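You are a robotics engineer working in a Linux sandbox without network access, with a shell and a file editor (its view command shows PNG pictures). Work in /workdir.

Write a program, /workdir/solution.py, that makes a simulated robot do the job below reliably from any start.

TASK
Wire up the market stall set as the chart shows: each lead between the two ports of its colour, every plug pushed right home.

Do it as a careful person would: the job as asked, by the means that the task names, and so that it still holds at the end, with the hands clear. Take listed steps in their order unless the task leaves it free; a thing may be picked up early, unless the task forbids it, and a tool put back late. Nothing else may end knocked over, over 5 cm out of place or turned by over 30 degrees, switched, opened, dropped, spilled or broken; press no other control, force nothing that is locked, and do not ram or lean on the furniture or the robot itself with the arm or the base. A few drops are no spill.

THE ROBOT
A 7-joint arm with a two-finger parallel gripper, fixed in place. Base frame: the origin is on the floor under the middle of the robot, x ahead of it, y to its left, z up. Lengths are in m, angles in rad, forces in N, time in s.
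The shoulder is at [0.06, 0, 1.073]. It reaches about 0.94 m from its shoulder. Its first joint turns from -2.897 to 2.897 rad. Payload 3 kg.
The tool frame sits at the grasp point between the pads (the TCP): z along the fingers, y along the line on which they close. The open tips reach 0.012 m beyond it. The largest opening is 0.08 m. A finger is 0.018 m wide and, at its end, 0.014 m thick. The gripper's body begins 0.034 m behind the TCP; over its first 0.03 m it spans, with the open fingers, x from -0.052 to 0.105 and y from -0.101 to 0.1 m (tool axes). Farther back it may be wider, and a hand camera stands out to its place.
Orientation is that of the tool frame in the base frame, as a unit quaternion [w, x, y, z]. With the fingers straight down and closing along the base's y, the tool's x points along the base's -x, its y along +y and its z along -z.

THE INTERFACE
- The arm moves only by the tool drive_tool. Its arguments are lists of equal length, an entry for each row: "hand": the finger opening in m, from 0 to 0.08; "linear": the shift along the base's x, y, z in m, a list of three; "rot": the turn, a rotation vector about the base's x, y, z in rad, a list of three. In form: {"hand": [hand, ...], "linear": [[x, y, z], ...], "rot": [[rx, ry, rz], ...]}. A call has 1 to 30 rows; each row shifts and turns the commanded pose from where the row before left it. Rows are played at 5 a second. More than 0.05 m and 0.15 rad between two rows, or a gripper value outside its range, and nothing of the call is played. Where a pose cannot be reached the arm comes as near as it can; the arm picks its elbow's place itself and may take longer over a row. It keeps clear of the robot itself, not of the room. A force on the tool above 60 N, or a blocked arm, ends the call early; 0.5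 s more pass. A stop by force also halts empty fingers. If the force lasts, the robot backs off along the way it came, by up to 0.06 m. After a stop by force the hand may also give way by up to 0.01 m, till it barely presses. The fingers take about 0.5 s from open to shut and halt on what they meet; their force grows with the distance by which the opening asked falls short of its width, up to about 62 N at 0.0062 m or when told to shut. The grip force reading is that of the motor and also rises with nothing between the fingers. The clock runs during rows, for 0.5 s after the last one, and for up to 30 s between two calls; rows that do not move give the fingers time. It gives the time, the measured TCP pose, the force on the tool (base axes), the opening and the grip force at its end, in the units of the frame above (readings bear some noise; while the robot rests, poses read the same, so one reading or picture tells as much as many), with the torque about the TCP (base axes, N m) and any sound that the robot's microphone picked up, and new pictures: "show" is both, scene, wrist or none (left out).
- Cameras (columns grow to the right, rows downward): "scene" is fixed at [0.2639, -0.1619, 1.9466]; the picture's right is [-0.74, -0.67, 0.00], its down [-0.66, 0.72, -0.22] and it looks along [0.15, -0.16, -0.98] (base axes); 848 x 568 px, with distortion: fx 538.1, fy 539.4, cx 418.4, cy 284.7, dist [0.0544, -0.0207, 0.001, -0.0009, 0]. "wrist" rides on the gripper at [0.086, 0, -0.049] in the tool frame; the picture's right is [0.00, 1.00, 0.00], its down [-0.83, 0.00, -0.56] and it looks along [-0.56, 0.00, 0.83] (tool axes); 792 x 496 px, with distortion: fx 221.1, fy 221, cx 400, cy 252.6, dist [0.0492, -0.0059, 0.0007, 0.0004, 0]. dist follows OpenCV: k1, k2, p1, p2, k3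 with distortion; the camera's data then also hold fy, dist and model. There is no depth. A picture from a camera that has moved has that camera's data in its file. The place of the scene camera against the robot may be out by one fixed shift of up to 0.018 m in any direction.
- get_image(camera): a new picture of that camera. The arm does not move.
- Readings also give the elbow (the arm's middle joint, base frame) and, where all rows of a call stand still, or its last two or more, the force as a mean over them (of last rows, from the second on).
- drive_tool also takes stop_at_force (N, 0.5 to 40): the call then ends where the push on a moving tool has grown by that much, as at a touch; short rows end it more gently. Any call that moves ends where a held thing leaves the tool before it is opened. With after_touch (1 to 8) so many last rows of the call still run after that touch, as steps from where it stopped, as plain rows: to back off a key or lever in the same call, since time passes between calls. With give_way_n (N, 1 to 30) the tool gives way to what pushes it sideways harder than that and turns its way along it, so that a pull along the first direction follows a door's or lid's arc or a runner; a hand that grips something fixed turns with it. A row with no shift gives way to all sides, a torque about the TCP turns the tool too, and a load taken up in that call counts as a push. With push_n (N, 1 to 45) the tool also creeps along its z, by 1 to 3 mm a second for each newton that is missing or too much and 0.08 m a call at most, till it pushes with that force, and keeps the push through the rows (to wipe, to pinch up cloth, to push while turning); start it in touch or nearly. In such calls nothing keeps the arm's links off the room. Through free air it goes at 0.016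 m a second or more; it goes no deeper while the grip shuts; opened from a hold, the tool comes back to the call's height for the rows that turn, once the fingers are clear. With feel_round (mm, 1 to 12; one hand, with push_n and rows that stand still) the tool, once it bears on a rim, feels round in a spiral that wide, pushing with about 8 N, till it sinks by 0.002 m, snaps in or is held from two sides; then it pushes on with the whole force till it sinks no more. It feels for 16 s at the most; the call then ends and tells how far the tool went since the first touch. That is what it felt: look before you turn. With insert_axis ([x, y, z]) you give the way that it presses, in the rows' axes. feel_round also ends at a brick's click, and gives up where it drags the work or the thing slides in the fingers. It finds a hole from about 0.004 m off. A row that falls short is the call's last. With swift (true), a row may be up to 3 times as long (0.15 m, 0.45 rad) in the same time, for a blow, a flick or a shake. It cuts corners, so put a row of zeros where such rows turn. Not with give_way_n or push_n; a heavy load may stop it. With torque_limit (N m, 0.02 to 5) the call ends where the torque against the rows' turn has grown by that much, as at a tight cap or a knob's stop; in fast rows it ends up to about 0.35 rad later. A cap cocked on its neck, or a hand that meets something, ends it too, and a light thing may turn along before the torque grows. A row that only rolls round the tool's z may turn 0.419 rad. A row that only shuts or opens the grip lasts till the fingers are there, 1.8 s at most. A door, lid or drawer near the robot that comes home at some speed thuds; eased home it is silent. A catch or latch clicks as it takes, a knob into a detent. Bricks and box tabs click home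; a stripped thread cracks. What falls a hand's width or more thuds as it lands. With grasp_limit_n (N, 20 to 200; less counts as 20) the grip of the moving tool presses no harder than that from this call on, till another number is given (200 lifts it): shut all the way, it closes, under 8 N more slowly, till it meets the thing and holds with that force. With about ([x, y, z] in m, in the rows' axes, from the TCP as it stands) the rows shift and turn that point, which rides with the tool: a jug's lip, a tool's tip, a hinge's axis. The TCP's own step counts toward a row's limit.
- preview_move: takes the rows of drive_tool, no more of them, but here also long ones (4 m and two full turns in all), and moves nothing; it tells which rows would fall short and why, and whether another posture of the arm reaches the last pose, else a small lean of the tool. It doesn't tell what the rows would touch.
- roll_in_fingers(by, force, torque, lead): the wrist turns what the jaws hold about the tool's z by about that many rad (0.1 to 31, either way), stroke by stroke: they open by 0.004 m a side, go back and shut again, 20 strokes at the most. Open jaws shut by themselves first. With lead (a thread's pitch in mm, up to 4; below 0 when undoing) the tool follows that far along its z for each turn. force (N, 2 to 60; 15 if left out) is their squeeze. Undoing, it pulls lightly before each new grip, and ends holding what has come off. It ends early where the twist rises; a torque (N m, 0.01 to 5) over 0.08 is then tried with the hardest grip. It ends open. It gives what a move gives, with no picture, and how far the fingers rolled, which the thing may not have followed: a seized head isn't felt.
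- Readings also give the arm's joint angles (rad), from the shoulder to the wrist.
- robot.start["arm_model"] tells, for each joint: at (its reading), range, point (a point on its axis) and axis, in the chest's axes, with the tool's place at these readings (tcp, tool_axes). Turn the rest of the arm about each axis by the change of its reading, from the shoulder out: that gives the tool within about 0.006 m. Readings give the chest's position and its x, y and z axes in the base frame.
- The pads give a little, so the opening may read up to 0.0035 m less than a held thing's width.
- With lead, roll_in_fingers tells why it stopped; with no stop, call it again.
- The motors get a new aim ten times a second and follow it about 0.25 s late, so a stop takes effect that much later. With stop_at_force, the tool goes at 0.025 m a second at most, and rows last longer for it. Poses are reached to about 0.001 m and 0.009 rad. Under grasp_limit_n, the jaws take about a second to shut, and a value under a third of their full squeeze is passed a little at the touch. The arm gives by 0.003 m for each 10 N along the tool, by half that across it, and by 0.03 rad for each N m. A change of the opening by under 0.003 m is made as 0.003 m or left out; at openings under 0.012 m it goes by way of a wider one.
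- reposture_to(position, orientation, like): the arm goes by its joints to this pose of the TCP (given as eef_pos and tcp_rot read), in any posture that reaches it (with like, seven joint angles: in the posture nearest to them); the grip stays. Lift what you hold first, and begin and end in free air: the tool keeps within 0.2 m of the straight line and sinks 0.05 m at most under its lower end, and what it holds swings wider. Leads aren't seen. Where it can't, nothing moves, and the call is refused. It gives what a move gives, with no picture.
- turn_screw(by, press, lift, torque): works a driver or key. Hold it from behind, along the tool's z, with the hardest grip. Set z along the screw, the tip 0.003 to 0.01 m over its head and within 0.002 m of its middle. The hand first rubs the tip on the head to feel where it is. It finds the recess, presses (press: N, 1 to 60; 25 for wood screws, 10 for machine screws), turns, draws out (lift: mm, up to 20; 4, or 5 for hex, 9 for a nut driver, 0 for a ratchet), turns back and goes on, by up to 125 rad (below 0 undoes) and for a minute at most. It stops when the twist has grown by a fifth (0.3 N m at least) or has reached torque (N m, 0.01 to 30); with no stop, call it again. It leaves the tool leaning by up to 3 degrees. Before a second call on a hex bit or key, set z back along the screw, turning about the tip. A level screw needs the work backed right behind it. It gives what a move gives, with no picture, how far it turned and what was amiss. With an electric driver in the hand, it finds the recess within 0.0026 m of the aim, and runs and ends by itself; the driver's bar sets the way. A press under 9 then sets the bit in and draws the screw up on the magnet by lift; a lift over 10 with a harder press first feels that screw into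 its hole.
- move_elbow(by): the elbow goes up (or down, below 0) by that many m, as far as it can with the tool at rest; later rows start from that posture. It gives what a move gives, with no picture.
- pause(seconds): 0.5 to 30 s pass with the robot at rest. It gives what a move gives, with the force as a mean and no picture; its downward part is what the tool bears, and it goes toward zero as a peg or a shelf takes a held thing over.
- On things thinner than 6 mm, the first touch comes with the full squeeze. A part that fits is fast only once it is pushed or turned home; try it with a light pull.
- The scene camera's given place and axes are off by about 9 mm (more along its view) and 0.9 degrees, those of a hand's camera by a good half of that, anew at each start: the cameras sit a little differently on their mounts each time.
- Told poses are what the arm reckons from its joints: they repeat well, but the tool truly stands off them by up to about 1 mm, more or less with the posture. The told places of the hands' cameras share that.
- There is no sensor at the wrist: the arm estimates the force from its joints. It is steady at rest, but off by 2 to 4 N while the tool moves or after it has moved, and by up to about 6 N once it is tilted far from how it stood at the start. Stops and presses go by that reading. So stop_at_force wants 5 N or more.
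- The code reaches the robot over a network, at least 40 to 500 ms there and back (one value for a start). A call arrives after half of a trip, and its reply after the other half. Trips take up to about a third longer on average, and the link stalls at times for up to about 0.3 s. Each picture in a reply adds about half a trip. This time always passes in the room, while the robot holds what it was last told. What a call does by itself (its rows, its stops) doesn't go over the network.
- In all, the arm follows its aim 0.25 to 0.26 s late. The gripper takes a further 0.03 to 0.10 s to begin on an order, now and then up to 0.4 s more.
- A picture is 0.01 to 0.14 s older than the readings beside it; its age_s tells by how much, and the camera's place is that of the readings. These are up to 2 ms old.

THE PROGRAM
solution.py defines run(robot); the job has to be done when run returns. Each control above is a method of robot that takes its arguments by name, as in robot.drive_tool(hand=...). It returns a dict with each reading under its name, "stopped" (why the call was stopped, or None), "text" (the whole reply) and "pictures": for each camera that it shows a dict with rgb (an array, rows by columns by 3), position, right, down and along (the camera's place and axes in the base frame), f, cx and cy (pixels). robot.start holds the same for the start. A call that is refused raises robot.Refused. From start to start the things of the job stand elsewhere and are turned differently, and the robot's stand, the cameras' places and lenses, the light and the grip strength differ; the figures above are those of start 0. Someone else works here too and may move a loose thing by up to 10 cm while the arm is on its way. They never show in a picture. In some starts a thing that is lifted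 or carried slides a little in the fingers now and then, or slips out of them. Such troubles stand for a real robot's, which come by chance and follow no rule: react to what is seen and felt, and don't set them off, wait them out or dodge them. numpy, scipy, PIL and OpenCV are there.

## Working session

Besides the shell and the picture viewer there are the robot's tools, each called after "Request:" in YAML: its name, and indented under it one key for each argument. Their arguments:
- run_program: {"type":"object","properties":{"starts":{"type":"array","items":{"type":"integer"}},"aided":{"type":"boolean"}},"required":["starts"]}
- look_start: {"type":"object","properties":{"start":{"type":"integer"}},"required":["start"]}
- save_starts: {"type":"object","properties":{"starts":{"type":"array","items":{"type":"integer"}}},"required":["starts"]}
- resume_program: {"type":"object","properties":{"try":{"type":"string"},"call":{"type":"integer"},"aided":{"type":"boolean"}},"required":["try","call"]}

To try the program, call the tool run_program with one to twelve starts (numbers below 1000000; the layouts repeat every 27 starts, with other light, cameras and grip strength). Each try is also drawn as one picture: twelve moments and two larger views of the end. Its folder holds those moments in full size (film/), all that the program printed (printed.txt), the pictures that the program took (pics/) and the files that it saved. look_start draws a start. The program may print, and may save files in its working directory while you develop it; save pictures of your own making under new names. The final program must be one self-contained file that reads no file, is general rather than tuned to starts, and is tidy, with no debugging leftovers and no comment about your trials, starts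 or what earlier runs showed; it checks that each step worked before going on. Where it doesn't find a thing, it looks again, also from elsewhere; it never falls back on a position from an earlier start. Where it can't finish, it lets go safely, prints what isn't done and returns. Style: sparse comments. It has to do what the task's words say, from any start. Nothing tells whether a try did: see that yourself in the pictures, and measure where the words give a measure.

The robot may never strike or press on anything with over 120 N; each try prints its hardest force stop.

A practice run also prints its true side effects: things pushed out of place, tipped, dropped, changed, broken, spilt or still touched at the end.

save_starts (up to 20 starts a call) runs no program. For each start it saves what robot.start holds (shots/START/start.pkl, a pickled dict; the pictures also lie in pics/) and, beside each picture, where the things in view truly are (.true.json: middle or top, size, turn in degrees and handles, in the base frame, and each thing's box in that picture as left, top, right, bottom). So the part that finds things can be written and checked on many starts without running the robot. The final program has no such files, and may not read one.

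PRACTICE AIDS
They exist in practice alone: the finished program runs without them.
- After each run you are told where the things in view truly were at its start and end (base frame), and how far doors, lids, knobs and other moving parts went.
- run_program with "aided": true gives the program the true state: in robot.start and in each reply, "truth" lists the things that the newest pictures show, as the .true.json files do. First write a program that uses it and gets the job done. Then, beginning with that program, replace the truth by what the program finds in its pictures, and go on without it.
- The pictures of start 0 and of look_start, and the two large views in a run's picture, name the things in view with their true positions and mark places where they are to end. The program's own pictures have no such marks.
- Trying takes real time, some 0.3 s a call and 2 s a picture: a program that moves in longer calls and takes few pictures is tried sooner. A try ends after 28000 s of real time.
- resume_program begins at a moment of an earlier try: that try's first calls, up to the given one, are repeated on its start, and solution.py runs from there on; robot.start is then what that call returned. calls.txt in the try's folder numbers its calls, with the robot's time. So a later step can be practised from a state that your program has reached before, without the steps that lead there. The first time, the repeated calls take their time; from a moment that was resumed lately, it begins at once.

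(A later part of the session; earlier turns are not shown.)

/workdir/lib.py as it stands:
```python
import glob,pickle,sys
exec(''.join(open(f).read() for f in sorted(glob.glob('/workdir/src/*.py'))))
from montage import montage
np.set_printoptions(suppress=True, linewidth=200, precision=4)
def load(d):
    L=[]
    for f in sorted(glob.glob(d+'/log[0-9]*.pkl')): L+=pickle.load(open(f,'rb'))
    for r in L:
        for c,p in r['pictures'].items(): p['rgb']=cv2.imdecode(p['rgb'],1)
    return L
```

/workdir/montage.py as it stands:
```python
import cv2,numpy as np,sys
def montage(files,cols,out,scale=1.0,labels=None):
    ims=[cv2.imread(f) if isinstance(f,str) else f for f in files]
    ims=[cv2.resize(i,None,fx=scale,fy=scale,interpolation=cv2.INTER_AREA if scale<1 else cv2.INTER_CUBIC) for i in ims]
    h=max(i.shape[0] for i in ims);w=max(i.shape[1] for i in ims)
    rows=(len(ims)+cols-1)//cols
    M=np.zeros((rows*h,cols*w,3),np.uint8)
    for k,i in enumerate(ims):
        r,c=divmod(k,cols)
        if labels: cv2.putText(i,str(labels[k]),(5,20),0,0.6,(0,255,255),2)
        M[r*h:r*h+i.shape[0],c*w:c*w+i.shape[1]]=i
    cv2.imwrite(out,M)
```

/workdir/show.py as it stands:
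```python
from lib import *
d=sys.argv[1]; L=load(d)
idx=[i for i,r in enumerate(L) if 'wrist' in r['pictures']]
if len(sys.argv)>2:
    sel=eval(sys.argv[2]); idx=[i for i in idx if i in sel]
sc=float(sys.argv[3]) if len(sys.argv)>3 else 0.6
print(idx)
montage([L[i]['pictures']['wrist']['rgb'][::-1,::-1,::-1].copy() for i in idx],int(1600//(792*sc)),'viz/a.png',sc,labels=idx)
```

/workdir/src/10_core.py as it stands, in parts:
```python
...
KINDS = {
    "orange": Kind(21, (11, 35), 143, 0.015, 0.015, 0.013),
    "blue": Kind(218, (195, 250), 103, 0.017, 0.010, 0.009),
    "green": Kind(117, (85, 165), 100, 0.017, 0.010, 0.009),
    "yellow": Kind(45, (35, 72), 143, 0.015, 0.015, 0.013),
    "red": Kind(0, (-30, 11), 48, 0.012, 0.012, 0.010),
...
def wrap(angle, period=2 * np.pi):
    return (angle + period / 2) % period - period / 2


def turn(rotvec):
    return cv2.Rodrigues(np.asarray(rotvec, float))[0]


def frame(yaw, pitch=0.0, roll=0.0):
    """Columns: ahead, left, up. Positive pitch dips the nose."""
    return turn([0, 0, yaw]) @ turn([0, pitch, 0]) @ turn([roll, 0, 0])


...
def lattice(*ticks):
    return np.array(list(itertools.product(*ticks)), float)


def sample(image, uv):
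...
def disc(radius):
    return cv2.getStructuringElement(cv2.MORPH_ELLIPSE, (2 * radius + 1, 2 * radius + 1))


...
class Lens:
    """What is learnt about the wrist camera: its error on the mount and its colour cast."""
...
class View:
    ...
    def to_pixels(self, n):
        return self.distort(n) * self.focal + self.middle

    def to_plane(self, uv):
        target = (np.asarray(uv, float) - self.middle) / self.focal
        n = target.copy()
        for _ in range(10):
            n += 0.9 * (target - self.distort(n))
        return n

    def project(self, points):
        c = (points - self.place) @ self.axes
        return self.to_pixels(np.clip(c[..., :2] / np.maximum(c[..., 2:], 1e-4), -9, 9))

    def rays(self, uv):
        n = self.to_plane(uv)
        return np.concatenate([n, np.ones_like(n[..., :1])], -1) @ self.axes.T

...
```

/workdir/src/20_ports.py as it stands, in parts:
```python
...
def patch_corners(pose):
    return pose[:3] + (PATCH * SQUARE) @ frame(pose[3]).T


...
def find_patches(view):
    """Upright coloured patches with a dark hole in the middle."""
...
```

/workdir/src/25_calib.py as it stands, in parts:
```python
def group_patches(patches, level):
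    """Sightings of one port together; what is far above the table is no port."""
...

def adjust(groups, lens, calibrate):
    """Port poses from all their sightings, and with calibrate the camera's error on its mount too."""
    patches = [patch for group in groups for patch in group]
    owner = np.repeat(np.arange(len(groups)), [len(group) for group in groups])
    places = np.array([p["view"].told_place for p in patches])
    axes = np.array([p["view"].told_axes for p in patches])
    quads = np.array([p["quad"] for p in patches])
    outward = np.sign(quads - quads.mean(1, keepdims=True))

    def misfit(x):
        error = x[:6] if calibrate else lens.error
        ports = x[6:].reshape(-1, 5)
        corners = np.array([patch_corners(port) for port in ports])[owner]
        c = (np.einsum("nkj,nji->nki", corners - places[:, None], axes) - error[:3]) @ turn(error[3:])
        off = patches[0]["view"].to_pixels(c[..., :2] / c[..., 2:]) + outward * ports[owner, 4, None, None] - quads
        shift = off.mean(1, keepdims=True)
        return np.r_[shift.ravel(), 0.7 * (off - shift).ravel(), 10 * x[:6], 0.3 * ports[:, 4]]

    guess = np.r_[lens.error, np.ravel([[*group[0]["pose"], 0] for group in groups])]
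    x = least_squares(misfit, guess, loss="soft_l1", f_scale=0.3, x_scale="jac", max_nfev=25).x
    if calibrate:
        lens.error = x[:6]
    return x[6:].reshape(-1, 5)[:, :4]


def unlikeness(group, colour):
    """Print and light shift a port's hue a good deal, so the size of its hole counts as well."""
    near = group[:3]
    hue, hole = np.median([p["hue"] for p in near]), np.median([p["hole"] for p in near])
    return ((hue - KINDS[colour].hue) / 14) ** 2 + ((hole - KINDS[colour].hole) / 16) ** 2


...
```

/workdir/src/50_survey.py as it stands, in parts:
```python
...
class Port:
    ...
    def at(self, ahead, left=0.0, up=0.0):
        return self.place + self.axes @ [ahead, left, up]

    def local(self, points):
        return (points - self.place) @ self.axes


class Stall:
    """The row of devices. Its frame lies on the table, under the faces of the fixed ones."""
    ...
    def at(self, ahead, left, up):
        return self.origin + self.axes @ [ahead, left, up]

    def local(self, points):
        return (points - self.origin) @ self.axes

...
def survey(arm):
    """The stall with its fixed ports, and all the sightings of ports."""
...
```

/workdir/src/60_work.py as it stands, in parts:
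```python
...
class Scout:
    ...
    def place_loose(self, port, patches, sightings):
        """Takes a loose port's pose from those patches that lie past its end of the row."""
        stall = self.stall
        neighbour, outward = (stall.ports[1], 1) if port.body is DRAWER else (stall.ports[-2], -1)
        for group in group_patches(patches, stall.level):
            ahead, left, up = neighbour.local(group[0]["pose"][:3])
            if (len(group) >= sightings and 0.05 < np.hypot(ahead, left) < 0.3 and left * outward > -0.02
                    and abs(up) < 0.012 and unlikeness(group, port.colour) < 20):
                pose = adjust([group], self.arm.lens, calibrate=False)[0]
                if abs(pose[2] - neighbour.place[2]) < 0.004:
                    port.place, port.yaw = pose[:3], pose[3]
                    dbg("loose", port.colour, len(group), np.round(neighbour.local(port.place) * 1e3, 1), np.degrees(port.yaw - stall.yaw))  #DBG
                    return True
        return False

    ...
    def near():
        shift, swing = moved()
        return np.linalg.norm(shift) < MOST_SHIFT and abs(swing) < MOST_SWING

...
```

View /workdir/viz/a.png

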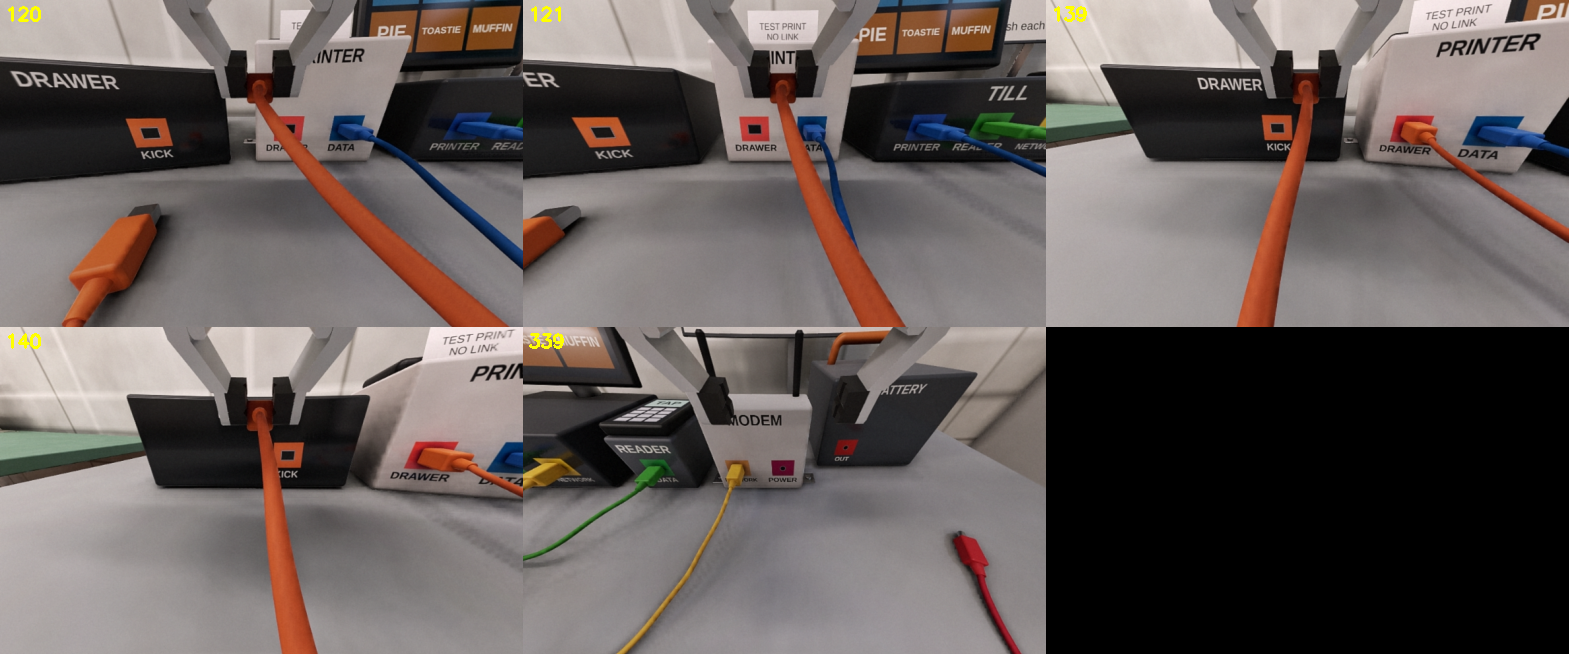

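```bash
cd /workdir && cat >> lib.py <<'E'
def setup(d):
    L=load(d); S=pickle.load(open(d+'/survey.pkl','rb'))
    lens=Lens(); lens.error=S['error']; lens.white=S['white']
    st=Stall(np.array([p[1] for p in S['ports'][1:-1]]))
    for i in (0,-1): st.ports[i].place,st.ports[i].yaw=S['ports'][i][1:]
    return L,lens,st
def truths(r):
    t=r.get('truth') or []
    if isinstance(t,dict): t=[x for v in t.values() for x in v]
    return t
def true_seat(r,port):
    for x in truths(r):
        if x['name']==port.colour+' plug':
            k=KINDS[port.colour]; l=port.local(np.array(x['centre']))+[(0.038-k.nose)/2,0,0]
            if np.linalg.norm(l)<0.02: return l,x
E
cat > t10.py <<'E'
from lib import *
for s in sys.argv[1:]:
    L,lens,st=setup('runs/'+s)
    print(s)
    for k,port in enumerate(st.ports[1:-1],1):
        last=None;o=[]
        for i,r in enumerate(L):
            if 'wrist' not in r['pictures']: continue
            t=true_seat(r,port)
            if t:
                v=tuple(np.round(t[0]*1e3,1))
                if last is None or abs(v[0]-last[0])>1.2: o.append('#%d(%.1f,%.1f,%.1f y%.0f t%d)'%(i,*v,wrap(t[1]['yaw']+90-np.degrees(port.yaw),360),t[1]['tilt'])); last=v
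        print('  ',k,port.colour[0],*o[:5])
E
python t10.py 019_start0 019_start4 019_start10 019_start17
```

```text
019_start0
   1 o #134(0.5,0.0,0.4 y-0 t90)
   2 b #97(-0.0,-0.3,0.4 y-1 t90)
   3 b #115(0.3,0.4,-0.7 y-4 t91)
   4 g #79(0.3,-0.6,0.2 y-0 t90)
   5 y #280(0.3,-0.8,0.2 y-0 t90)
   6 g #59(0.4,-1.4,0.3 y-0 t90) #262(-1.9,0.5,-0.7 y-5 t93) #357(-0.4,-0.8,-0.7 y-0 t92)
   7 y #243(0.6,-0.5,0.3 y-0 t90)
   8 r
019_start4
   1 o #195(-0.8,-1.3,-1.4 y-0 t92)
   2 b #96(-1.1,-1.0,-0.3 y-0 t90)
   3 b #77(-1.1,-1.5,0.0 y-0 t90) #461(2.5,1.9,0.0 y-1 t90)
   4 g #304(-1.2,-1.8,-2.0 y-0 t94) #461(1.4,1.5,-0.0 y-1 t91)
   5 y #114(-1.5,-0.9,-0.1 y-0 t91)
   6 g #257(-1.6,-2.1,-0.2 y1 t89)
   7 y #132(-1.8,-1.3,-0.1 y-0 t90)
   8 r
019_start10
   1 o #302(0.3,0.7,-4.7 y0 t90)
   2 b #144(0.1,0.9,-5.1 y0 t90)
   3 b #124(0.6,0.6,-6.1 y0 t92) #448(4.3,3.1,-5.1 y0 t90) #855(15.1,4.7,-5.1 y-2 t91)
   4 g #188(0.9,1.0,-5.1 y0 t91) #448(3.6,3.4,-5.1 y-1 t91) #855(10.4,5.4,-7.1 y-5 t95)
   5 y #86(0.4,0.6,-5.1 y0 t90)
   6 g
   7 y #67(-0.2,0.1,-4.7 y0 t90)
   8 r #953(-0.2,0.2,-4.8 y0 t91)
019_start17
   1 o
   2 b #140(0.2,0.6,0.4 y-3 t91)
   3 b #122(0.6,0.5,0.4 y0 t91) #421(3.6,2.5,0.4 y0 t91)
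   4 g #172(-0.2,-0.5,0.4 y0 t90) #421(2.8,2.4,0.4 y-1 t91)
   5 y #104(-0.1,-0.6,0.4 y0 t90)
   6 g #205(0.2,-0.5,0.3 y0 t90)
   7 y #77(-0.3,-0.5,0.4 y-1 t90)
   8 r
```

```bash
cd /workdir && python show.py runs/019_start0 "[225,243,252,262,267,280]" 0.66; python sum.py 019_start10 0 330
```

```text
[225, 243, 252, 262, 267, 280]
#48 y0. (-48,-261,-1|-2,4,-1 m1.0)>7  h(0.3,0.5|0,1 m0.4) 2.2:-1 3.0:3 4.2:4 8.4:11 8.4:17 10.2:16 13.3:15*
#67 y0. (-47,-174,-0|0,5,2 m1.0)>5  h(0.4,-0.3|0,3 m0.5) 2.7:0 3.8:2 4.9:2 9.0:8 10.0:11 14.3:8* 14.4:15
#86 b0. (-75,236,-1|23,3,1 m0.9)>2  h(0.3,1.9|0,-0 m0.8) SETDOWN
#96 b1. (-40,158,0|12,5,-1 m0.9)>3  SHIFT
#105 b2. (-143,178,-1|2,3,-2 m1.0)>3  h(0.1,1.0|0,0 m0.3) 1.9:-2 2.9:1 4.0:4 5.0:8 6.4:8 7.5:14 11.2:11*
#124 b0. (-97,260,-2|30,3,1 m0.9)>2  h(0.1,1.7|0,-0 m0.6) 1.4:3 3.2:5 4.1:7 4.9:10 6.1:13 6.5:17 7.9:20 11.3:18*
#144 g0.... (-52,-0,-1|17,4,-1 m0.8)>6 c10/c26
#154 g1. (-53,-1,0|15,5,-2 m0.8)>6 b3/trace
#161 g2. (-78,82,-1|17,2,-1 m1.0)>4  SHIFT touch
#170 g3. (-162,32,0|15,4,1 m1.0)>4  h(0.4,0.3|0,0 m0.8) 1.3:3 2.4:4 3.2:8 4.9:9 5.9:13 10.1:11*
#188 g0. (-47,4,0|21,1,2 m1.0)>6 c3/trace
#195 g1. (-45,5,-1|19,2,1 m1.0)>6 c18/c3
#202 g2. (-45,4,-1|20,3,-0 m1.0)>6 c22/c3
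#209 g3. (-45,5,-1|21,2,2 m1.0)>6 c19/c3
#216 g4. (-44,5,-2|20,3,0 m1.0)>6 c22/c3
#223 g5. (-44,5,-1|21,2,3 m1.0)>6 c22/c3
#230 g6. (-45,5,-1|20,2,0 m1.0)>6 c21/c3
#237 o0. (-75,428,-1|-6,2,1 m1.0)>0  nosight h(0.1,0.7|0,-0 m0.6) 2.0:-0 2.7:-0 3.9:3 5.5:4 8.5:6 8.5:6 8.5:-4 7.8:-6 7.8:-5 So(-4.4 m0.47) 9.1:8 9.9:12 13.0:12* So(-1.8 m0.40)
#270 o1....... !REACH@277 UNW.. (-84,341,-1|4,3,2 m1.0)>1  h(-0.1,1.4|0,-0 m0.8) 1.6:1 3.2:2 4.3:4 8.1:9 9.8:10 10.1:17 12.5:15 14.2:19*
#302 o0..........
#312 o1..........
#322 o2..........
```

View /workdir/viz/a.png

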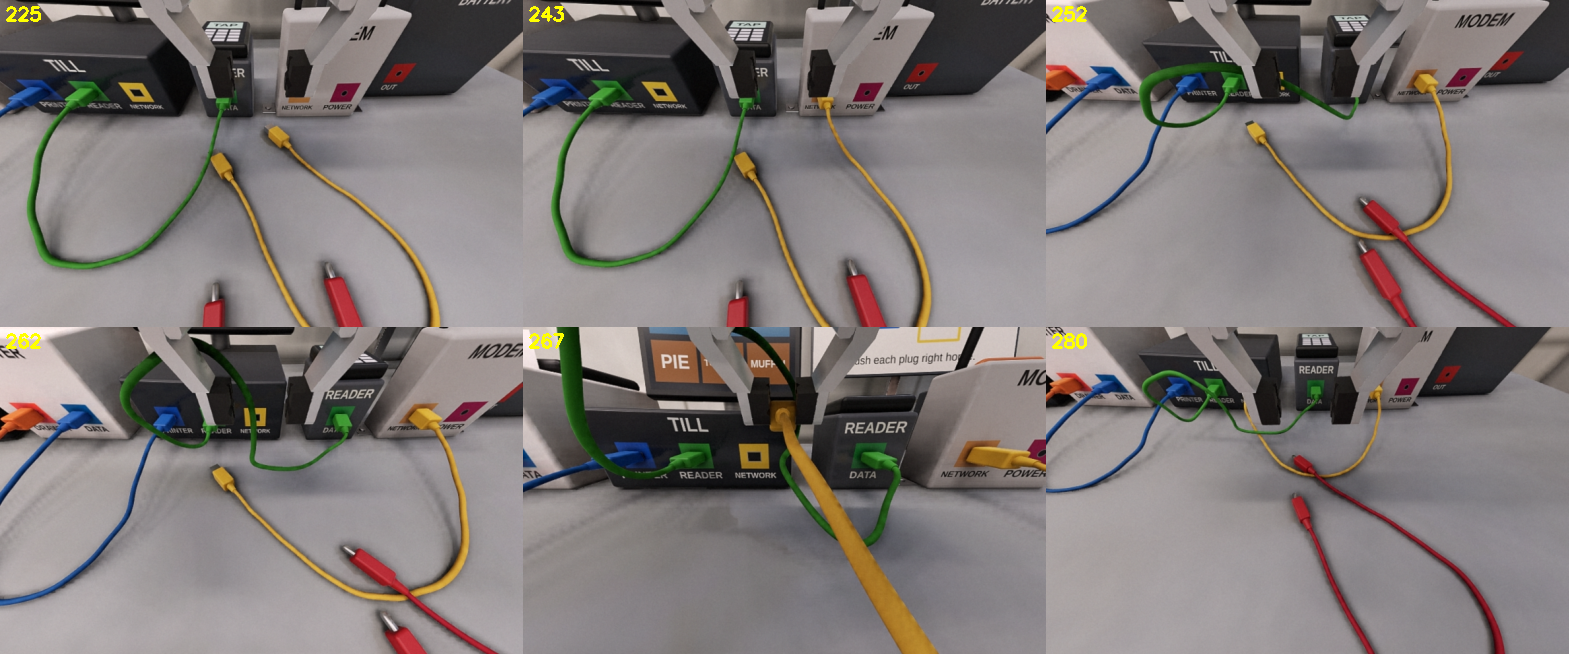

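```bash
cd /workdir && cat > t11.py <<'E'
from lib import *
ims=[]
for s in ['019_start0','019_start10','019_start17']:
    L=pickle.load(open('runs/%s/log00.pkl'%s,'rb'))
    for i in (1,):
        im=cv2.imdecode(L[i]['pictures']['wrist']['rgb'],1)[::-1,::-1,::-1]
        ims.append(cv2.resize(im[40:170,220:570],None,fx=4.4,fy=4.4,interpolation=cv2.INTER_CUBIC)[100:])
cv2.imwrite('viz/a.png',(255*(np.vstack(ims[:2])/255)**0.6).astype(np.uint8))
E
python t11.py
```

```text
(no output)
```

View /workdir/viz/a.png

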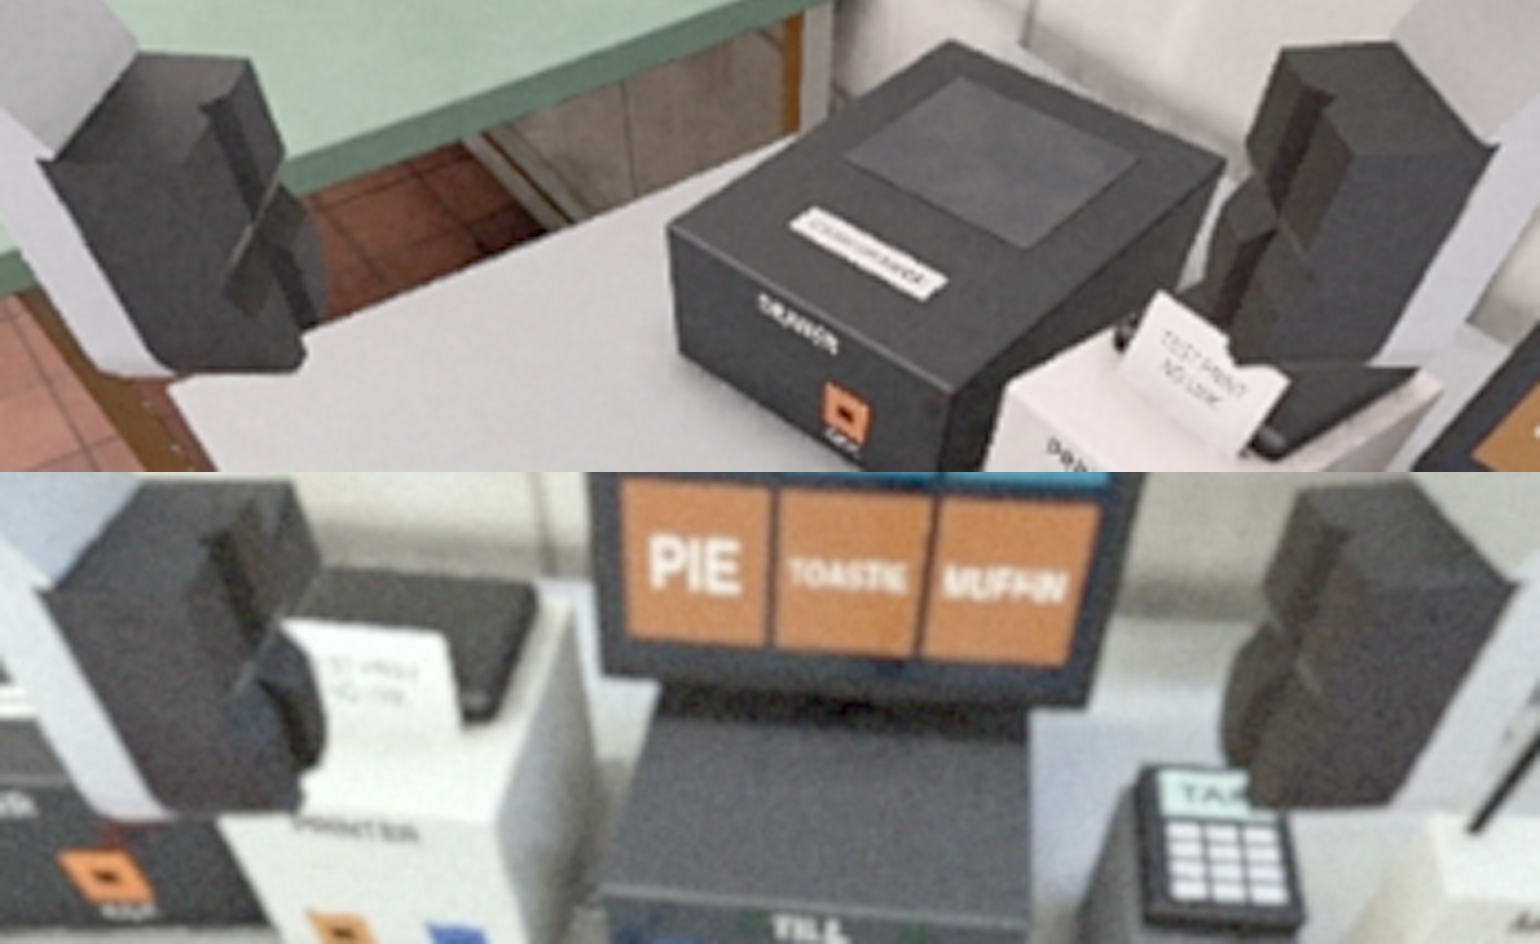

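```bash
cd /workdir && cat > t11.py <<'E'
from lib import *
import os
def pads(views):
    grey=np.percentile([cv2.cvtColor(v.rgb,cv2.COLOR_RGB2GRAY)[300:470,200:600] for v in views],75,axis=0).astype(np.float32)
    return grey
D={}
for s in ['018_start23']+['019_start%d'%i for i in (0,2,4,7,10,17)]:
    L,lens,st=setup('runs/'+s)
    tr=[[] for p in st.ports]
    for k,port in enumerate(st.ports[1:-1],1):
        for r in L:
            t=true_seat(r,port)
            if t: tr[k]=port.at(*t[0]); break
    lv=[x['foot_top_z'][0] for r in L[:15] for x in truths(r) if 'plug' in x['name']]
    lens.error=np.zeros(6)
    views=[View(r['pictures']['wrist'],lens) for r in L[2:15]]
    patches=[p for v in views for p in find_patches(v)]
    for v in views: v.__dict__.pop('hsv',None)
    D[s]=dict(views=views,patches=patches,lens=lens,level=st.level,tr=tr,lv=np.mean(lv) if lv else None,w=L[5]['gripper_width'],r=[{k:v for k,v in r.items() if k not in('pictures','truth')} for r in L[2:15]],yaw=st.yaw)
    print(s,st.level,D[s]['lv'])
import __main__
for d in D.values():
    d['views']=[dict(v.__dict__,lens=None) for v in d['views']] if False else d['views']
pickle.dump(D,open('viz/cal.pkl','wb'))
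cv2.imwrite('viz/a.png',cv2.resize(np.vstack([np.hstack([pads(D[s]['views']) for s in list(D)[i:i+3]]) for i in (1,4)]),None,fx=1.3,fy=1.3))
E
python t11.py
```

```text
018_start23 0.7324560668964594 None
019_start0 0.7437029069096524 0.7438999999999999
019_start2 0.7464800421564547 0.7460000000000001
019_start4 0.7441753921699706 0.7438999999999999
019_start7 0.7305296505545148 0.7299999999999999
019_start10 0.7419571039228643 0.7370000000000001
019_start17 0.7466142282970151 0.747[ WARN:0@28.686] global loadsave.cpp:1063 imwrite_ Unsupported depth image for selected encoder is fallbacked to CV_8U.
```

View /workdir/viz/a.png

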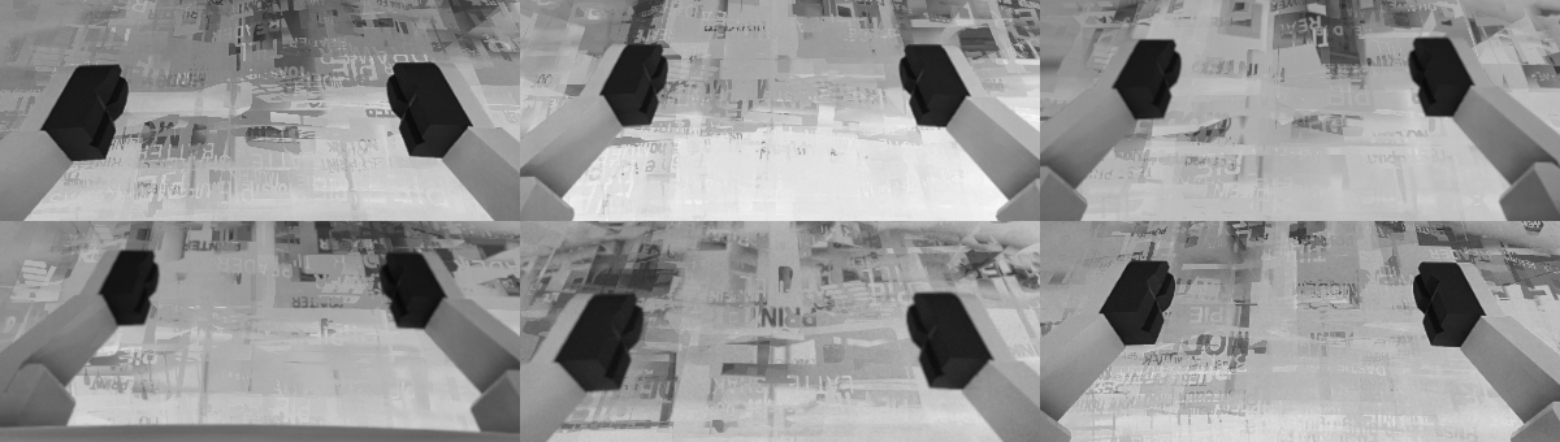

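```bash
cd /workdir && python - <<'E'
p='src/25_calib.py'; s=open(p).read()
s=s.replace('''def adjust(groups, lens, calibrate):
    """Port poses from all their sightings, and with calibrate the camera's error on its mount too."""
''','''def find_pads(views, near):
    """The pixels of the open fingers' black pads, which are all that stays dark from view to view."""
    grey = np.max([cv2.cvtColor(view.rgb, cv2.COLOR_RGB2GRAY) for view in views], 0)
    around = np.mgrid[-45:46, -45:46].reshape(2, -1).T
    dark, pale = np.percentile(sample(grey, near[:, None] + around), [8, 55])
    _, _, stats, middles = cv2.connectedComponentsWithStats(
        cv2.morphologyEx(np.uint8(grey < 0.62 * dark + 0.38 * pale), cv2.MORPH_OPEN, disc(2)))
    middles = middles[(stats[:, 4] > 1000) & (stats[:, 4] < 5000)]
    gaps = np.linalg.norm(middles[None] - near[:, None], axis=2)
    return middles[gaps.argmin(1)] if gaps.min(1, initial=99).max() < 60 else None


def adjust(groups, lens, calibrate=False, pads=None):
    """Port poses from all their sightings, and with calibrate the camera's error on its mount too."""
''')
s=s.replace('''        return np.r_[shift.ravel(), 0.7 * (off - shift).ravel(), 10 * x[:6], 0.3 * ports[:, 4]]
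''','''        extra = []
        if pads is not None:
            c = (pads[0] - error[:3]) @ turn(error[3:])
            extra = np.tile((patches[0]["view"].to_pixels(c[:, :2] / c[:, 2:]) - pads[1]).ravel(), pads[2])
        return np.r_[shift.ravel(), 0.7 * (off - shift).ravel(), 10 * x[:6], 0.3 * ports[:, 4], extra]
''')
open(p,'w').write(s)
E
cat > t12.py <<'E'
from lib import *
D=pickle.load(open('viz/cal.pkl','rb'))
def pose(r):
    w,x,y,z=r['tcp_rot']; return np.array(r['eef_pos']),Rotation.from_quat([x,y,z,w]).as_matrix()
for s,d in D.items():
    lens=d['lens']; v=d['views'][5]; p,A=pose(d['r'][5])
    lens.error=np.zeros(6)
    uv=find_pads(d['views'],v.project(p+np.array([[0,.045,0],[0,-.045,0]])@A.T))
    groups=[g for g in group_patches(d['patches'],d['level']) if len(g)>1]
    P=adjust(groups,lens,True)
    eye=(v.place-p)@A; R=v.rays(uv)@A
    t=0.09/(R[0,1]-R[1,1])
    Q=eye+R*t
    err=[ (P[np.argmin(np.linalg.norm(P[:,:3]-t,axis=1)),:3]-t)@frame(d['yaw']) for t in d['tr'] if len(t)]
    print(s,d['w'],np.round(Q.mean(0)*1e3,2),np.round((Q[0]-Q[1])*1e3,2),'port err',np.round(np.mean(err,0)*1e3,1) if err else '', np.round((v.told_place-p)@A*1e3,1))
E
python t12.py
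```

```text
018_start23 0.0799 [0.11 0.9  1.82] [-0.45 90.    0.18] port err  [ 86.6  -0.1 -48.6]
019_start0 0.0801 [0.77 0.35 1.41] [ 0.74 90.   -0.13] port err [16.1  0.4  0.3] [ 86.6  -0.3 -49. ]
019_start2 0.0802 [0.41 0.61 1.82] [-0.19 90.    0.01] port err [16.7  0.8  0.9] [ 86.5  -0.1 -48.9]
019_start4 0.08 [-0.04  0.59  1.93] [ 0.66 90.   -0.36] port err [17.1  1.5  0.8] [ 86.3  -0.4 -48.6]
019_start7 0.0801 [0.01 0.59 1.41] [-0.44 90.    0.48] port err [16.2  1.7  1.2] [ 86.4  -0.2 -48.8]
019_start10 0.08 [-0.88 -0.1  -4.82] [ 0.66 90.   -0.46] port err [16.9 -0.5  6.4] [ 86.9  -0.1 -48.7]
019_start17 0.08 [0.49 0.1  1.78] [ 0.14 90.    0.01] port err [16.3  0.9 -0.2] [ 86.5  -0.2 -49. ]
```

```bash
cd /workdir && python - <<'E'
p='src/25_calib.py'; s=open(p).read()
a=s.index('def find_pads'); b=s.index('def unlikeness')
s=s[:a]+'''def find_pads(views, near):
    """The pixels of the open fingers' black pads, which are all that stays dark from view to view."""
    grey = np.max([cv2.cvtColor(view.rgb, cv2.COLOR_RGB2GRAY) for view in views], 0)
    around = lattice(range(-45, 46), range(-45, 46))
    dark, pale = np.percentile(sample(grey, near[:, None] + around), [8, 55])
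    _, _, stats, middles = cv2.connectedComponentsWithStats(
        cv2.morphologyEx(np.uint8(grey < 0.62 * dark + 0.38 * pale), cv2.MORPH_OPEN, disc(2)))
    middles = middles[(stats[:, 4] > 1000) & (stats[:, 4] < 5000)]
    gaps = np.linalg.norm(middles[None] - near[:, None], axis=2)
    return middles[gaps.argmin(1)] if gaps.min(1, initial=99).max() < 60 else None


def adjust(groups, lens, mount=None):
    """Port poses from all their sightings. Given the camera's shift for each turn on its mount, that is found too."""
    patches = [patch for group in groups for patch in group]
    owner = np.repeat(np.arange(len(groups)), [len(group) for group in groups])
    places = np.array([p["view"].told_place for p in patches])
    axes = np.array([p["view"].told_axes for p in patches])
    quads = np.array([p["quad"] for p in patches])
    outward = np.sign(quads - quads.mean(1, keepdims=True))

    def misfit(x):
        error = x[:6] if mount else lens.error
        ports = x[6:].reshape(-1, 5)
        corners = np.array([patch_corners(port) for port in ports])[owner]
        c = (np.einsum("nkj,nji->nki", corners - places[:, None], axes) - error[:3]) @ turn(error[3:])
        off = patches[0]["view"].to_pixels(c[..., :2] / c[..., 2:]) + outward * ports[owner, 4, None, None] - quads
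        shift = off.mean(1, keepdims=True)
        astray = np.tile(x[:3] - mount(x[3:6]), 25) * 200 if mount else []
        adjust.off = off  #DBG
        return np.r_[shift.ravel(), 0.7 * (off - shift).ravel(), 10 * x[:6], 0.3 * ports[:, 4], astray]

    guess = np.r_[lens.error, np.ravel([[*group[0]["pose"], 0] for group in groups])]
    x = least_squares(misfit, guess, loss="soft_l1", f_scale=0.3, x_scale="jac", max_nfev=40).x
    if mount:
        lens.error = np.r_[mount(x[3:6]), x[3:6]]
        adjust.free = x[:3] - lens.error[:3]  #DBG
    return x[6:].reshape(-1, 5)[:, :4]


def calibrate(arm, views, groups):
    """Finds how the camera sits on its mount: its turn by the ports, its shift by the fingers."""
    view = views[-1]
    pads = arm.place + PADS @ arm.axes.T
    seen = find_pads(views, view.project(pads))
    if seen is None or not groups:
        return False
    pads = (pads - view.told_place) @ view.told_axes
    seen = np.column_stack([view.to_plane(seen), [1, 1]])

    def mount(twist):
        rays = seen @ turn(twist).T
        rays /= rays[:, 2:]
        return pads.mean(0) - rays.mean(0) * np.ptp(pads[:, 0]) / np.ptp(rays[:, 0])

    adjust(groups, arm.lens, mount)
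    return True


'''+s[b:]
s=s.replace("def find_pads","# the middles of the pads in the tool frame when the hand is wide open\nPADS = np.array([[0.0003, 0.045, 0.0017], [0.0003, -0.045, 0.0017]])\n\n\ndef find_pads",1)
open(p,'w').write(s)
E
sed -i 's/adjust(\[group\], self.arm.lens, calibrate=False)/adjust([group], self.arm.lens)/' src/60_work.py
python - <<'E'
s=open('/workdir/t11.py').read()
s=s.replace("t=true_seat(r,port)\n","t=true_seat(r,port) if r['pictures'] else None\n")
open('/workdir/t11.py','w').write(s)
E
python t11.py >/dev/null 2>&1
cat > t12.py <<'E'
from lib import *
import types,time
D=pickle.load(open('viz/cal.pkl','rb'))
def pose(r):
    w,x,y,z=r['tcp_rot']; return np.array(r['eef_pos']),Rotation.from_quat([x,y,z,w]).as_matrix()
for s,d in D.items():
    lens=d['lens']; p,A=pose(d['r'][-1])
    lens.error=np.zeros(6)
    groups=[g for g in group_patches(d['patches'],d['level']) if len(g)>1]
    t0=time.time()
    ok=calibrate(types.SimpleNamespace(place=p,axes=A,lens=lens),d['views'],groups)
    off=np.abs(adjust.off.mean(1)).max(1)
    P=adjust(groups,lens)
    err=[ (P[np.argmin(np.linalg.norm(P[:,:3]-t,axis=1)),:3]-t)@frame(d['yaw']) for t in d['tr'] if len(t)]
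    print(s,ok,np.round(lens.error*1e3,1),'free',np.round(adjust.free*1e3,1),'port err',np.round(np.mean(err,0)*1e3,1) if err else '',np.round(np.std(err,0)*1e3,1) if err else '','res',np.round(np.percentile(off,[50,90,100]),2),'%.1fs'%(time.time()-t0))
    if off.max()>1:
        pp=[p for g in groups for p in g]
        print([(d['views'].index(pp[i]['view'])+2,round(float(pp[i]['hue'])),round(off[i],1)) for i in np.flatnonzero(off>0.8)])
E
python t12.py
```

```text
018_start23 True [ 4.6  1.2 -8.2  3.4 -3.7 -2. ] free [0.4 0.3 0.4] port err   res [0.13 0.28 0.49] 0.6s
019_start0 True [ 0.7 -2.9 11.5  0.5  5.9  2.7] free [ 0.4 -0.2 -0.3] port err [ 0.1 -0.  -0.2] [0.2 0.5 0.3] res [0.12 0.22 0.31] 0.7s
019_start2 True [-0.6 -1.3  0.3  0.2 -2.5 -0.8] free [ 0.3 -0.   0.2] port err [ 0.2 -0.2  0.7] [0.4 0.1 0.4] res [0.14 0.3  0.47] 0.7s
019_start4 True [ 1.7  0.2 -1.   3.4  5.4  3. ] free [0.5 0.1 0.1] port err [1.1 0.7 0.4] [0.3 0.4 0.7] res [0.18 0.44 0.93] 0.6s
019_start7 True [-2.7  2.  -4.1  0.6 -7.1 -5.7] free [0.4 0.1 0.1] port err [ 1.2 -0.3  0.3] [2.  0.4 0.9] res [0.11 0.21 0.39] 0.5s
019_start10 True [ 1.  -4.9 12.8 -6.3  4.8 -0.2] free [ 0.2 -0.2 -0.5] port err [ 0.3 -1.  -0.2] [0.3 0.3 0.4] res [0.18 0.32 0.49] 0.9s
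019_start17 True [ 1.6  0.5  4.2 -5.6  1.1 -6.7] free [ 0.3 -0.2 -0.2] port err [ 0.3 -0.3 -0.1] [0.3 0.5 0. ] res [0.1  0.21 0.31] 0.6s
```

```bash
cd /workdir && for s in 0 7 17; do echo == $s; grep -n -A13 '^battery' runs/019_start$s/dbg.txt | cut -c1-175 | head -13; done; cat > t13.py <<'E'
from lib import *
for s in sys.argv[1:]:
    L=[]
    for f in sorted(glob.glob('runs/'+s+'/log[0-9]*.pkl')): L+=pickle.load(open(f,'rb'))
    first={}; o=[]
    for i,r in enumerate(L):
        for x in truths(r):
            if 'plug' in x['name']: continue
            c=np.array(x['centre']); n=x['name']
            if n not in first: first[n]=c
            elif first[n] is not None and np.linalg.norm(c-first[n])>0.012:
                o.append('%s #%d d%.0f arm%.0f'%(n,i,1e3*np.linalg.norm(c-first[n]),1e3*np.linalg.norm(c-r['eef_pos']))); first[n]=None
    print(s,list(first)[5:],o)
E
python t13.py 019_start0 019_start2 019_start4 019_start7 019_start10 019_start17
```

```text
== 0
21:battery (array([ 66., -80.,   0.]), -14) (array([  51., -106.,    0.]), 2) (array([  21., -106.,    0.]), 2)
22-   preview every row is in reach
23-   #16 t=47.1 [ 0.3391 -0.7453  0.9565] err [-0.1 -0.3  0. ] F [-2.5 -1.2  1.2] w 0.045 0.0   
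24-   #17 t=50.1 [ 0.3502 -0.7666  0.9021] err [-0.2  0.2  0.4] F [-2.2  0.3  0.9] w 0.045 0.0   
25-   #18 t=51.8 [ 0.3503 -0.7659  0.9013] err [-0.1  0.9 -0.4] F [-2.85  1.86  2.14] w 0.0138 61.7   
26-   #19 t=56.8 [ 0.3457 -0.7431  0.9166] err [ 8.2 -3.7  8.9] F [ 15.34 -11.93   7.32] w 0.0138 62.7   
27-   #20 t=58.7 [ 0.35   -0.7479  0.9126] err [ 4.3 -4.8 10.9] F [  9.  -13.5  10.5] w 0.0138 62.1   
28-   #21 t=61.1 [ 0.3514 -0.7495  0.9114] err [ 5.7 -6.4  9.7] F [-0.42 -1.14  0.13] w 0.0447 0.1   
29-   #22 t=65.2 [ 0.1749 -0.5457  1.0241] err [0.1 0.  0.4] F [-0.2  0.8  1.4] w 0.0447 0.0   
30-   #23 t=67.8 [ 0.19   -0.4628  0.8437] err [ 0.1 -0.  -0. ] F [-2.25  0.63  0.58] w 0.0798 0.0 P  
31-   #24 t=70.6 [ 0.198  -0.5075  0.8442] err [-0.4  0.3  0.5] F [-2.03  2.37  0.62] w 0.0798 0.1 P  
32-   #25 t=72.7 [ 0.1965 -0.4575  0.8435] err [-0.2  0.4 -0.2] F [-1.55  2.31  1.5 ] w 0.0798 0.0 P  
33-   #26 t=75.0 [ 0.2163 -0.4508  0.8433] err [-0.1 -0.4 -0.4] F [-2.21  0.86  0.79] w 0.0798 0.0 P  
== 7
29:battery (array([106., -16.,  -0.]), -34) (array([  67., -101.,   -0.]), -2) (array([  17., -101.,   -0.]), -2)
30-   preview every row is in reach
31-   #22 t=68.7 [ 0.629  -0.6106  0.9451] err [-0.  -0.2  1.8] F [-2.2  1.2  1.6] w 0.045 0.0   
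32-   #23 t=71.7 [ 0.6372 -0.6336  0.8879] err [-0.6 -0.4 -0.6] F [-2.9  0.9  2.1] w 0.045 0.1   
33-   #24 t=73.3 [ 0.637  -0.6328  0.8884] err [-0.8  0.4 -0.1] F [-5.24  4.36  2.26] w 0.0138 58.0   
34-   #25 t=79.9 [ 0.5964 -0.6311  0.8896] err [ 9.3 -3.7 -4.9] F [ 7.2 -4.6 -5.3] w 0.0135 57.7   
35-   #26 t=81.4 [ 0.5896 -0.6272  0.8898] err [ 2.5  0.2 -4.7] F [ 5.72 -4.65 -7.2 ] w 0.0135 57.3   
36-   #27 t=82.8 [ 0.5895 -0.6272  0.8898] err [-0.1  0.   1.3] F [-1.9 -0.1  2.2] w 0.0135 58.0   
37-   #28 t=84.2 [ 0.5894 -0.6275  0.8884] err [-0.2 -0.3 -0.1] F [-2.16  0.27  1.16] w 0.0447 0.0   
38-   #29 t=88.3 [ 0.3914 -0.4804  1.0106] err [ 0.5 -0.1  0. ] F [-2.8  0.5  0.4] w 0.0447 0.0   
39-   #30 t=90.9 [ 0.3808 -0.4227  0.8307] err [-0.6 -0.2  0.2] F [-0.54  1.01 -1.3 ] w 0.0796 0.2 P  
40-   #31 t=93.5 [ 0.4017 -0.4687  0.8307] err [-1.9  1.2  0.2] F [-9.9  13.63  2.88] w 0.0796 0.1 P  
41-   #32 t=95.6 [ 0.4165 -0.4528  0.831 ] err [-3.  -0.7  0.5] F [-7.94  3.37  2.56] w 0.0796 0.1 P  
== 17
21:battery (array([  29., -107.,   -0.]), -10) (array([  22., -120.,   -0.]), -2) (array([  12., -120.,   -0.]), -2)
22-   preview every row is in reach
23-   #16 t=47.2 [ 0.8054 -0.2487  0.9596] err [-0.4 -0.4  0.2] F [1.3 0.3 0. ] w 0.0449 0.1   
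24-   #17 t=50.3 [ 0.8295 -0.2528  0.9048] err [-0.5 -0.6  0.2] F [ 0.7 -0.9 -1.6] w 0.0449 0.0   
25-   #18 t=52.0 [ 0.8291 -0.2524  0.9045] err [-0.9 -0.2 -0.1] F [-0.81 -0.64 -1.61] w 0.0137 45.0   
26-   #19 t=54.8 [ 0.8234 -0.246   0.9055] err [ 3.1  2.2 -5.1] F [  9.02   0.7  -10.93] w 0.0137 45.0   
27-   #20 t=56.3 [ 0.8247 -0.246   0.9044] err [ 1.3  0.  -0.2] F [ 3.2 -1.9 -0.1] w 0.0137 45.1   
28-   #21 t=57.8 [ 0.8236 -0.2458  0.9045] err [ 0.2  0.2 -0.1] F [ 1.24 -1.23 -0.78] w 0.0449 0.0   
29-   #22 t=61.9 [ 0.5791 -0.2238  1.0268] err [-0.4 -0.1  0.1] F [ 1.7 -2.  -0.4] w 0.0449 0.2   
30-   #23 t=64.6 [ 0.5481 -0.1914  0.8467] err [0.  0.3 0.1] F [ 0.91 -0.37  0.28] w 0.08 0.1 P  
31-   #24 t=67.0 [ 0.5852 -0.213   0.8461] err [-9.3  3.7 -0.5] F [ 0.6 -0.4 -0.4] w 0.08 0.1 P stopped in row 8: the force on the tool passed its limit at 60 N (the readings 
32-   #25 t=68.2 [ 0.5843 -0.2122  0.8853] err [-0.9  0.8 -0.8] F [ 0.3  0.2 -0.8] w 0.08 0.0   {'stops so far': '1, the hardest at 60 N'}
33-   #26 t=69.9 [ 0.529  -0.2133  1.0663] err [-0.4  0.5 -0.3] F [ 0.7 -0.4 -0.8] w 0.08 0.1   {'stops so far': '1, the hardest at 60 N'}
019_start0 ['stall till', 'stall cash drawer', 'battery pack'] ['battery pack #19 d16 arm80', 'green lead #45 d32 arm147', 'blue lead #84 d40 arm137', 'orange lead #120 d27 arm137', 'yellow lead #230 d23 arm127', 'red lead #248 d34 arm248']
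019_start2 ['stall till', 'stall cash drawer', 'battery pack'] ['yellow lead #56 d23 arm131', 'green lead #93 d38 arm133', 'red lead #157 d53 arm147', 'orange lead #316 d32 arm135', 'blue lead #354 d63 arm145']
019_start4 ['stall till', 'stall cash drawer', 'battery pack'] ['blue lead #30 d66 arm144', 'yellow lead #101 d35 arm147', 'orange lead #137 d55 arm148', 'green lead #207 d159 arm154', 'red lead #309 d200 arm150']
019_start7 ['stall till', 'stall cash drawer', 'battery pack'] ['stall cash drawer #17 d18 arm170', 'battery pack #25 d53 arm81', 'blue lead #48 d69 arm158', 'orange lead #49 d12 arm291', 'green lead #183 d191 arm150', 'yellow lead #345 d82 arm165', 'red lead #442 d102 arm168']
019_start10 ['stall till', 'battery pack', 'stall cash drawer'] ['battery pack #21 d42 arm81', 'yellow lead #53 d25 arm113', 'blue lead #91 d23 arm125', 'green lead #166 d60 arm85', 'orange lead #242 d46 arm140', 'red lead #382 d169 arm164', 'stall till #845 d12 arm139']
019_start17 ['stall till', 'battery pack', 'stall cash drawer'] ['battery pack #24 d14 arm231', 'yellow lead #55 d12 arm120', 'red lead #94 d12 arm296', 'blue lead #109 d105 arm136', 'green lead #159 d56 arm142']
```

```bash
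cd /workdir && grep -n -i 'roll' exp*.py base.py t[1-9].py m?.py | cut -c1-200 | head -20; for d in runs/01[0-7]*; do echo $d $(grep -c -i roll $d/solution.py) $(grep -i -m3 'roll\|trial\|==' $d/dbg.txt $d/printed.txt 2>/dev/null | cut -c1-120 | tr '\n' ' '); done | cut -c1-300 | tail -12
```

```text
runs/010_start21 9
runs/010_start22 9
runs/010_start24 9
runs/010_start25 9
runs/010_start26 9
runs/011_start7 9
runs/012_start7 9
runs/013_start7 9
runs/014_start10 9
runs/015_start23 9 runs/015_start23/dbg.txt:==== {'name': 'orange plug', 'centre': [0.59, 0.37, 0.74], 'size': [0.015, 0.015, 0.051], 'yaw' runs/015_start23/dbg.txt:==== {'name': 'blue plug', 'centre': [0.65, 0.181, 0.737], 'size': [0.017, 0.01, 0.047], 'yaw': runs/015_start23/dbg.txt:==== {'name': 
runs/016_start23 9
runs/017_start23 9 runs/017_start23/dbg.txt:==== {'name': 'orange plug', 'centre': [0.59, 0.37, 0.74], 'size': [0.015, 0.015, 0.051], 'yaw' runs/017_start23/dbg.txt:==== {'name': 'blue plug', 'centre': [0.65, 0.181, 0.737], 'size': [0.017, 0.01, 0.047], 'yaw': runs/017_start23/dbg.txt:==== {'name': 
```

```bash
cd /workdir && grep -n 'open(\|pickle' exp*.py | head -5; grep -n -A14 '== red 0 t=320' runs/018_start23/dbg.txt | cut -c1-120 | tail -8; grep -n '33[0-9]\.[0-9] s\|34[0-9]\.[0-9] s' runs/018_start23/calls.txt | head
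```

```text
exp3.py:6:    import pickle
exp3.py:11:    pickle.dump(dict(error=a.lens.error,white=a.lens.white,ports=[(p.colour,p.place,p.yaw) for p in P],n=len(LOG)),open('survey.pkl','wb'))
319-   #177 t=328.5 [ 0.5029 -0.2289  0.7687] err [-0.1 -0.2 -0.1] F [1.9 1.6 0.1] w 0.0187 0.0   
320-   #178 t=330.0 [ 0.5032 -0.2286  0.7484] err [ 0.1 -0.1 -0.4] F [0.4 0.4 0.6] w 0.0187 0.1   
321-   #179 t=331.7 [ 0.5033 -0.2285  0.7485] err [ 0.2 -0.  -0.3] F [0.35 0.52 0.46] w 0.0108 66.5   
322-   #180 t=334.7 [ 0.5482 -0.2925  0.8185] err [0.4 0.3 0.1] F [ 1.27  2.13 -0.58] w 0.0108 66.3 P  
323-  sight [] []
324-   #181 t=337.1 [ 0.526  -0.3484  0.818 ] err [-0.1  0.3 -0.4] F [ 1.59  2.12 -2.85] w 0.0108 65.9 P  
325-  sight [[-0.14, 0.13]] [1.]
326-  held [-0.    0.77  0.44] [-1.2  0.7] 0.82
190:190 330.0 s drive_tool
191:191 331.7 s drive_tool
192:192 334.7 s drive_tool
193:193 337.1 s drive_tool
194:194 338.8 s drive_tool
195:195 340.1 s drive_tool
196:196 341.3 s drive_tool
197:197 342.6 s drive_tool
198:198 343.5 s drive_tool
199:199 344.4 s drive_tool
```

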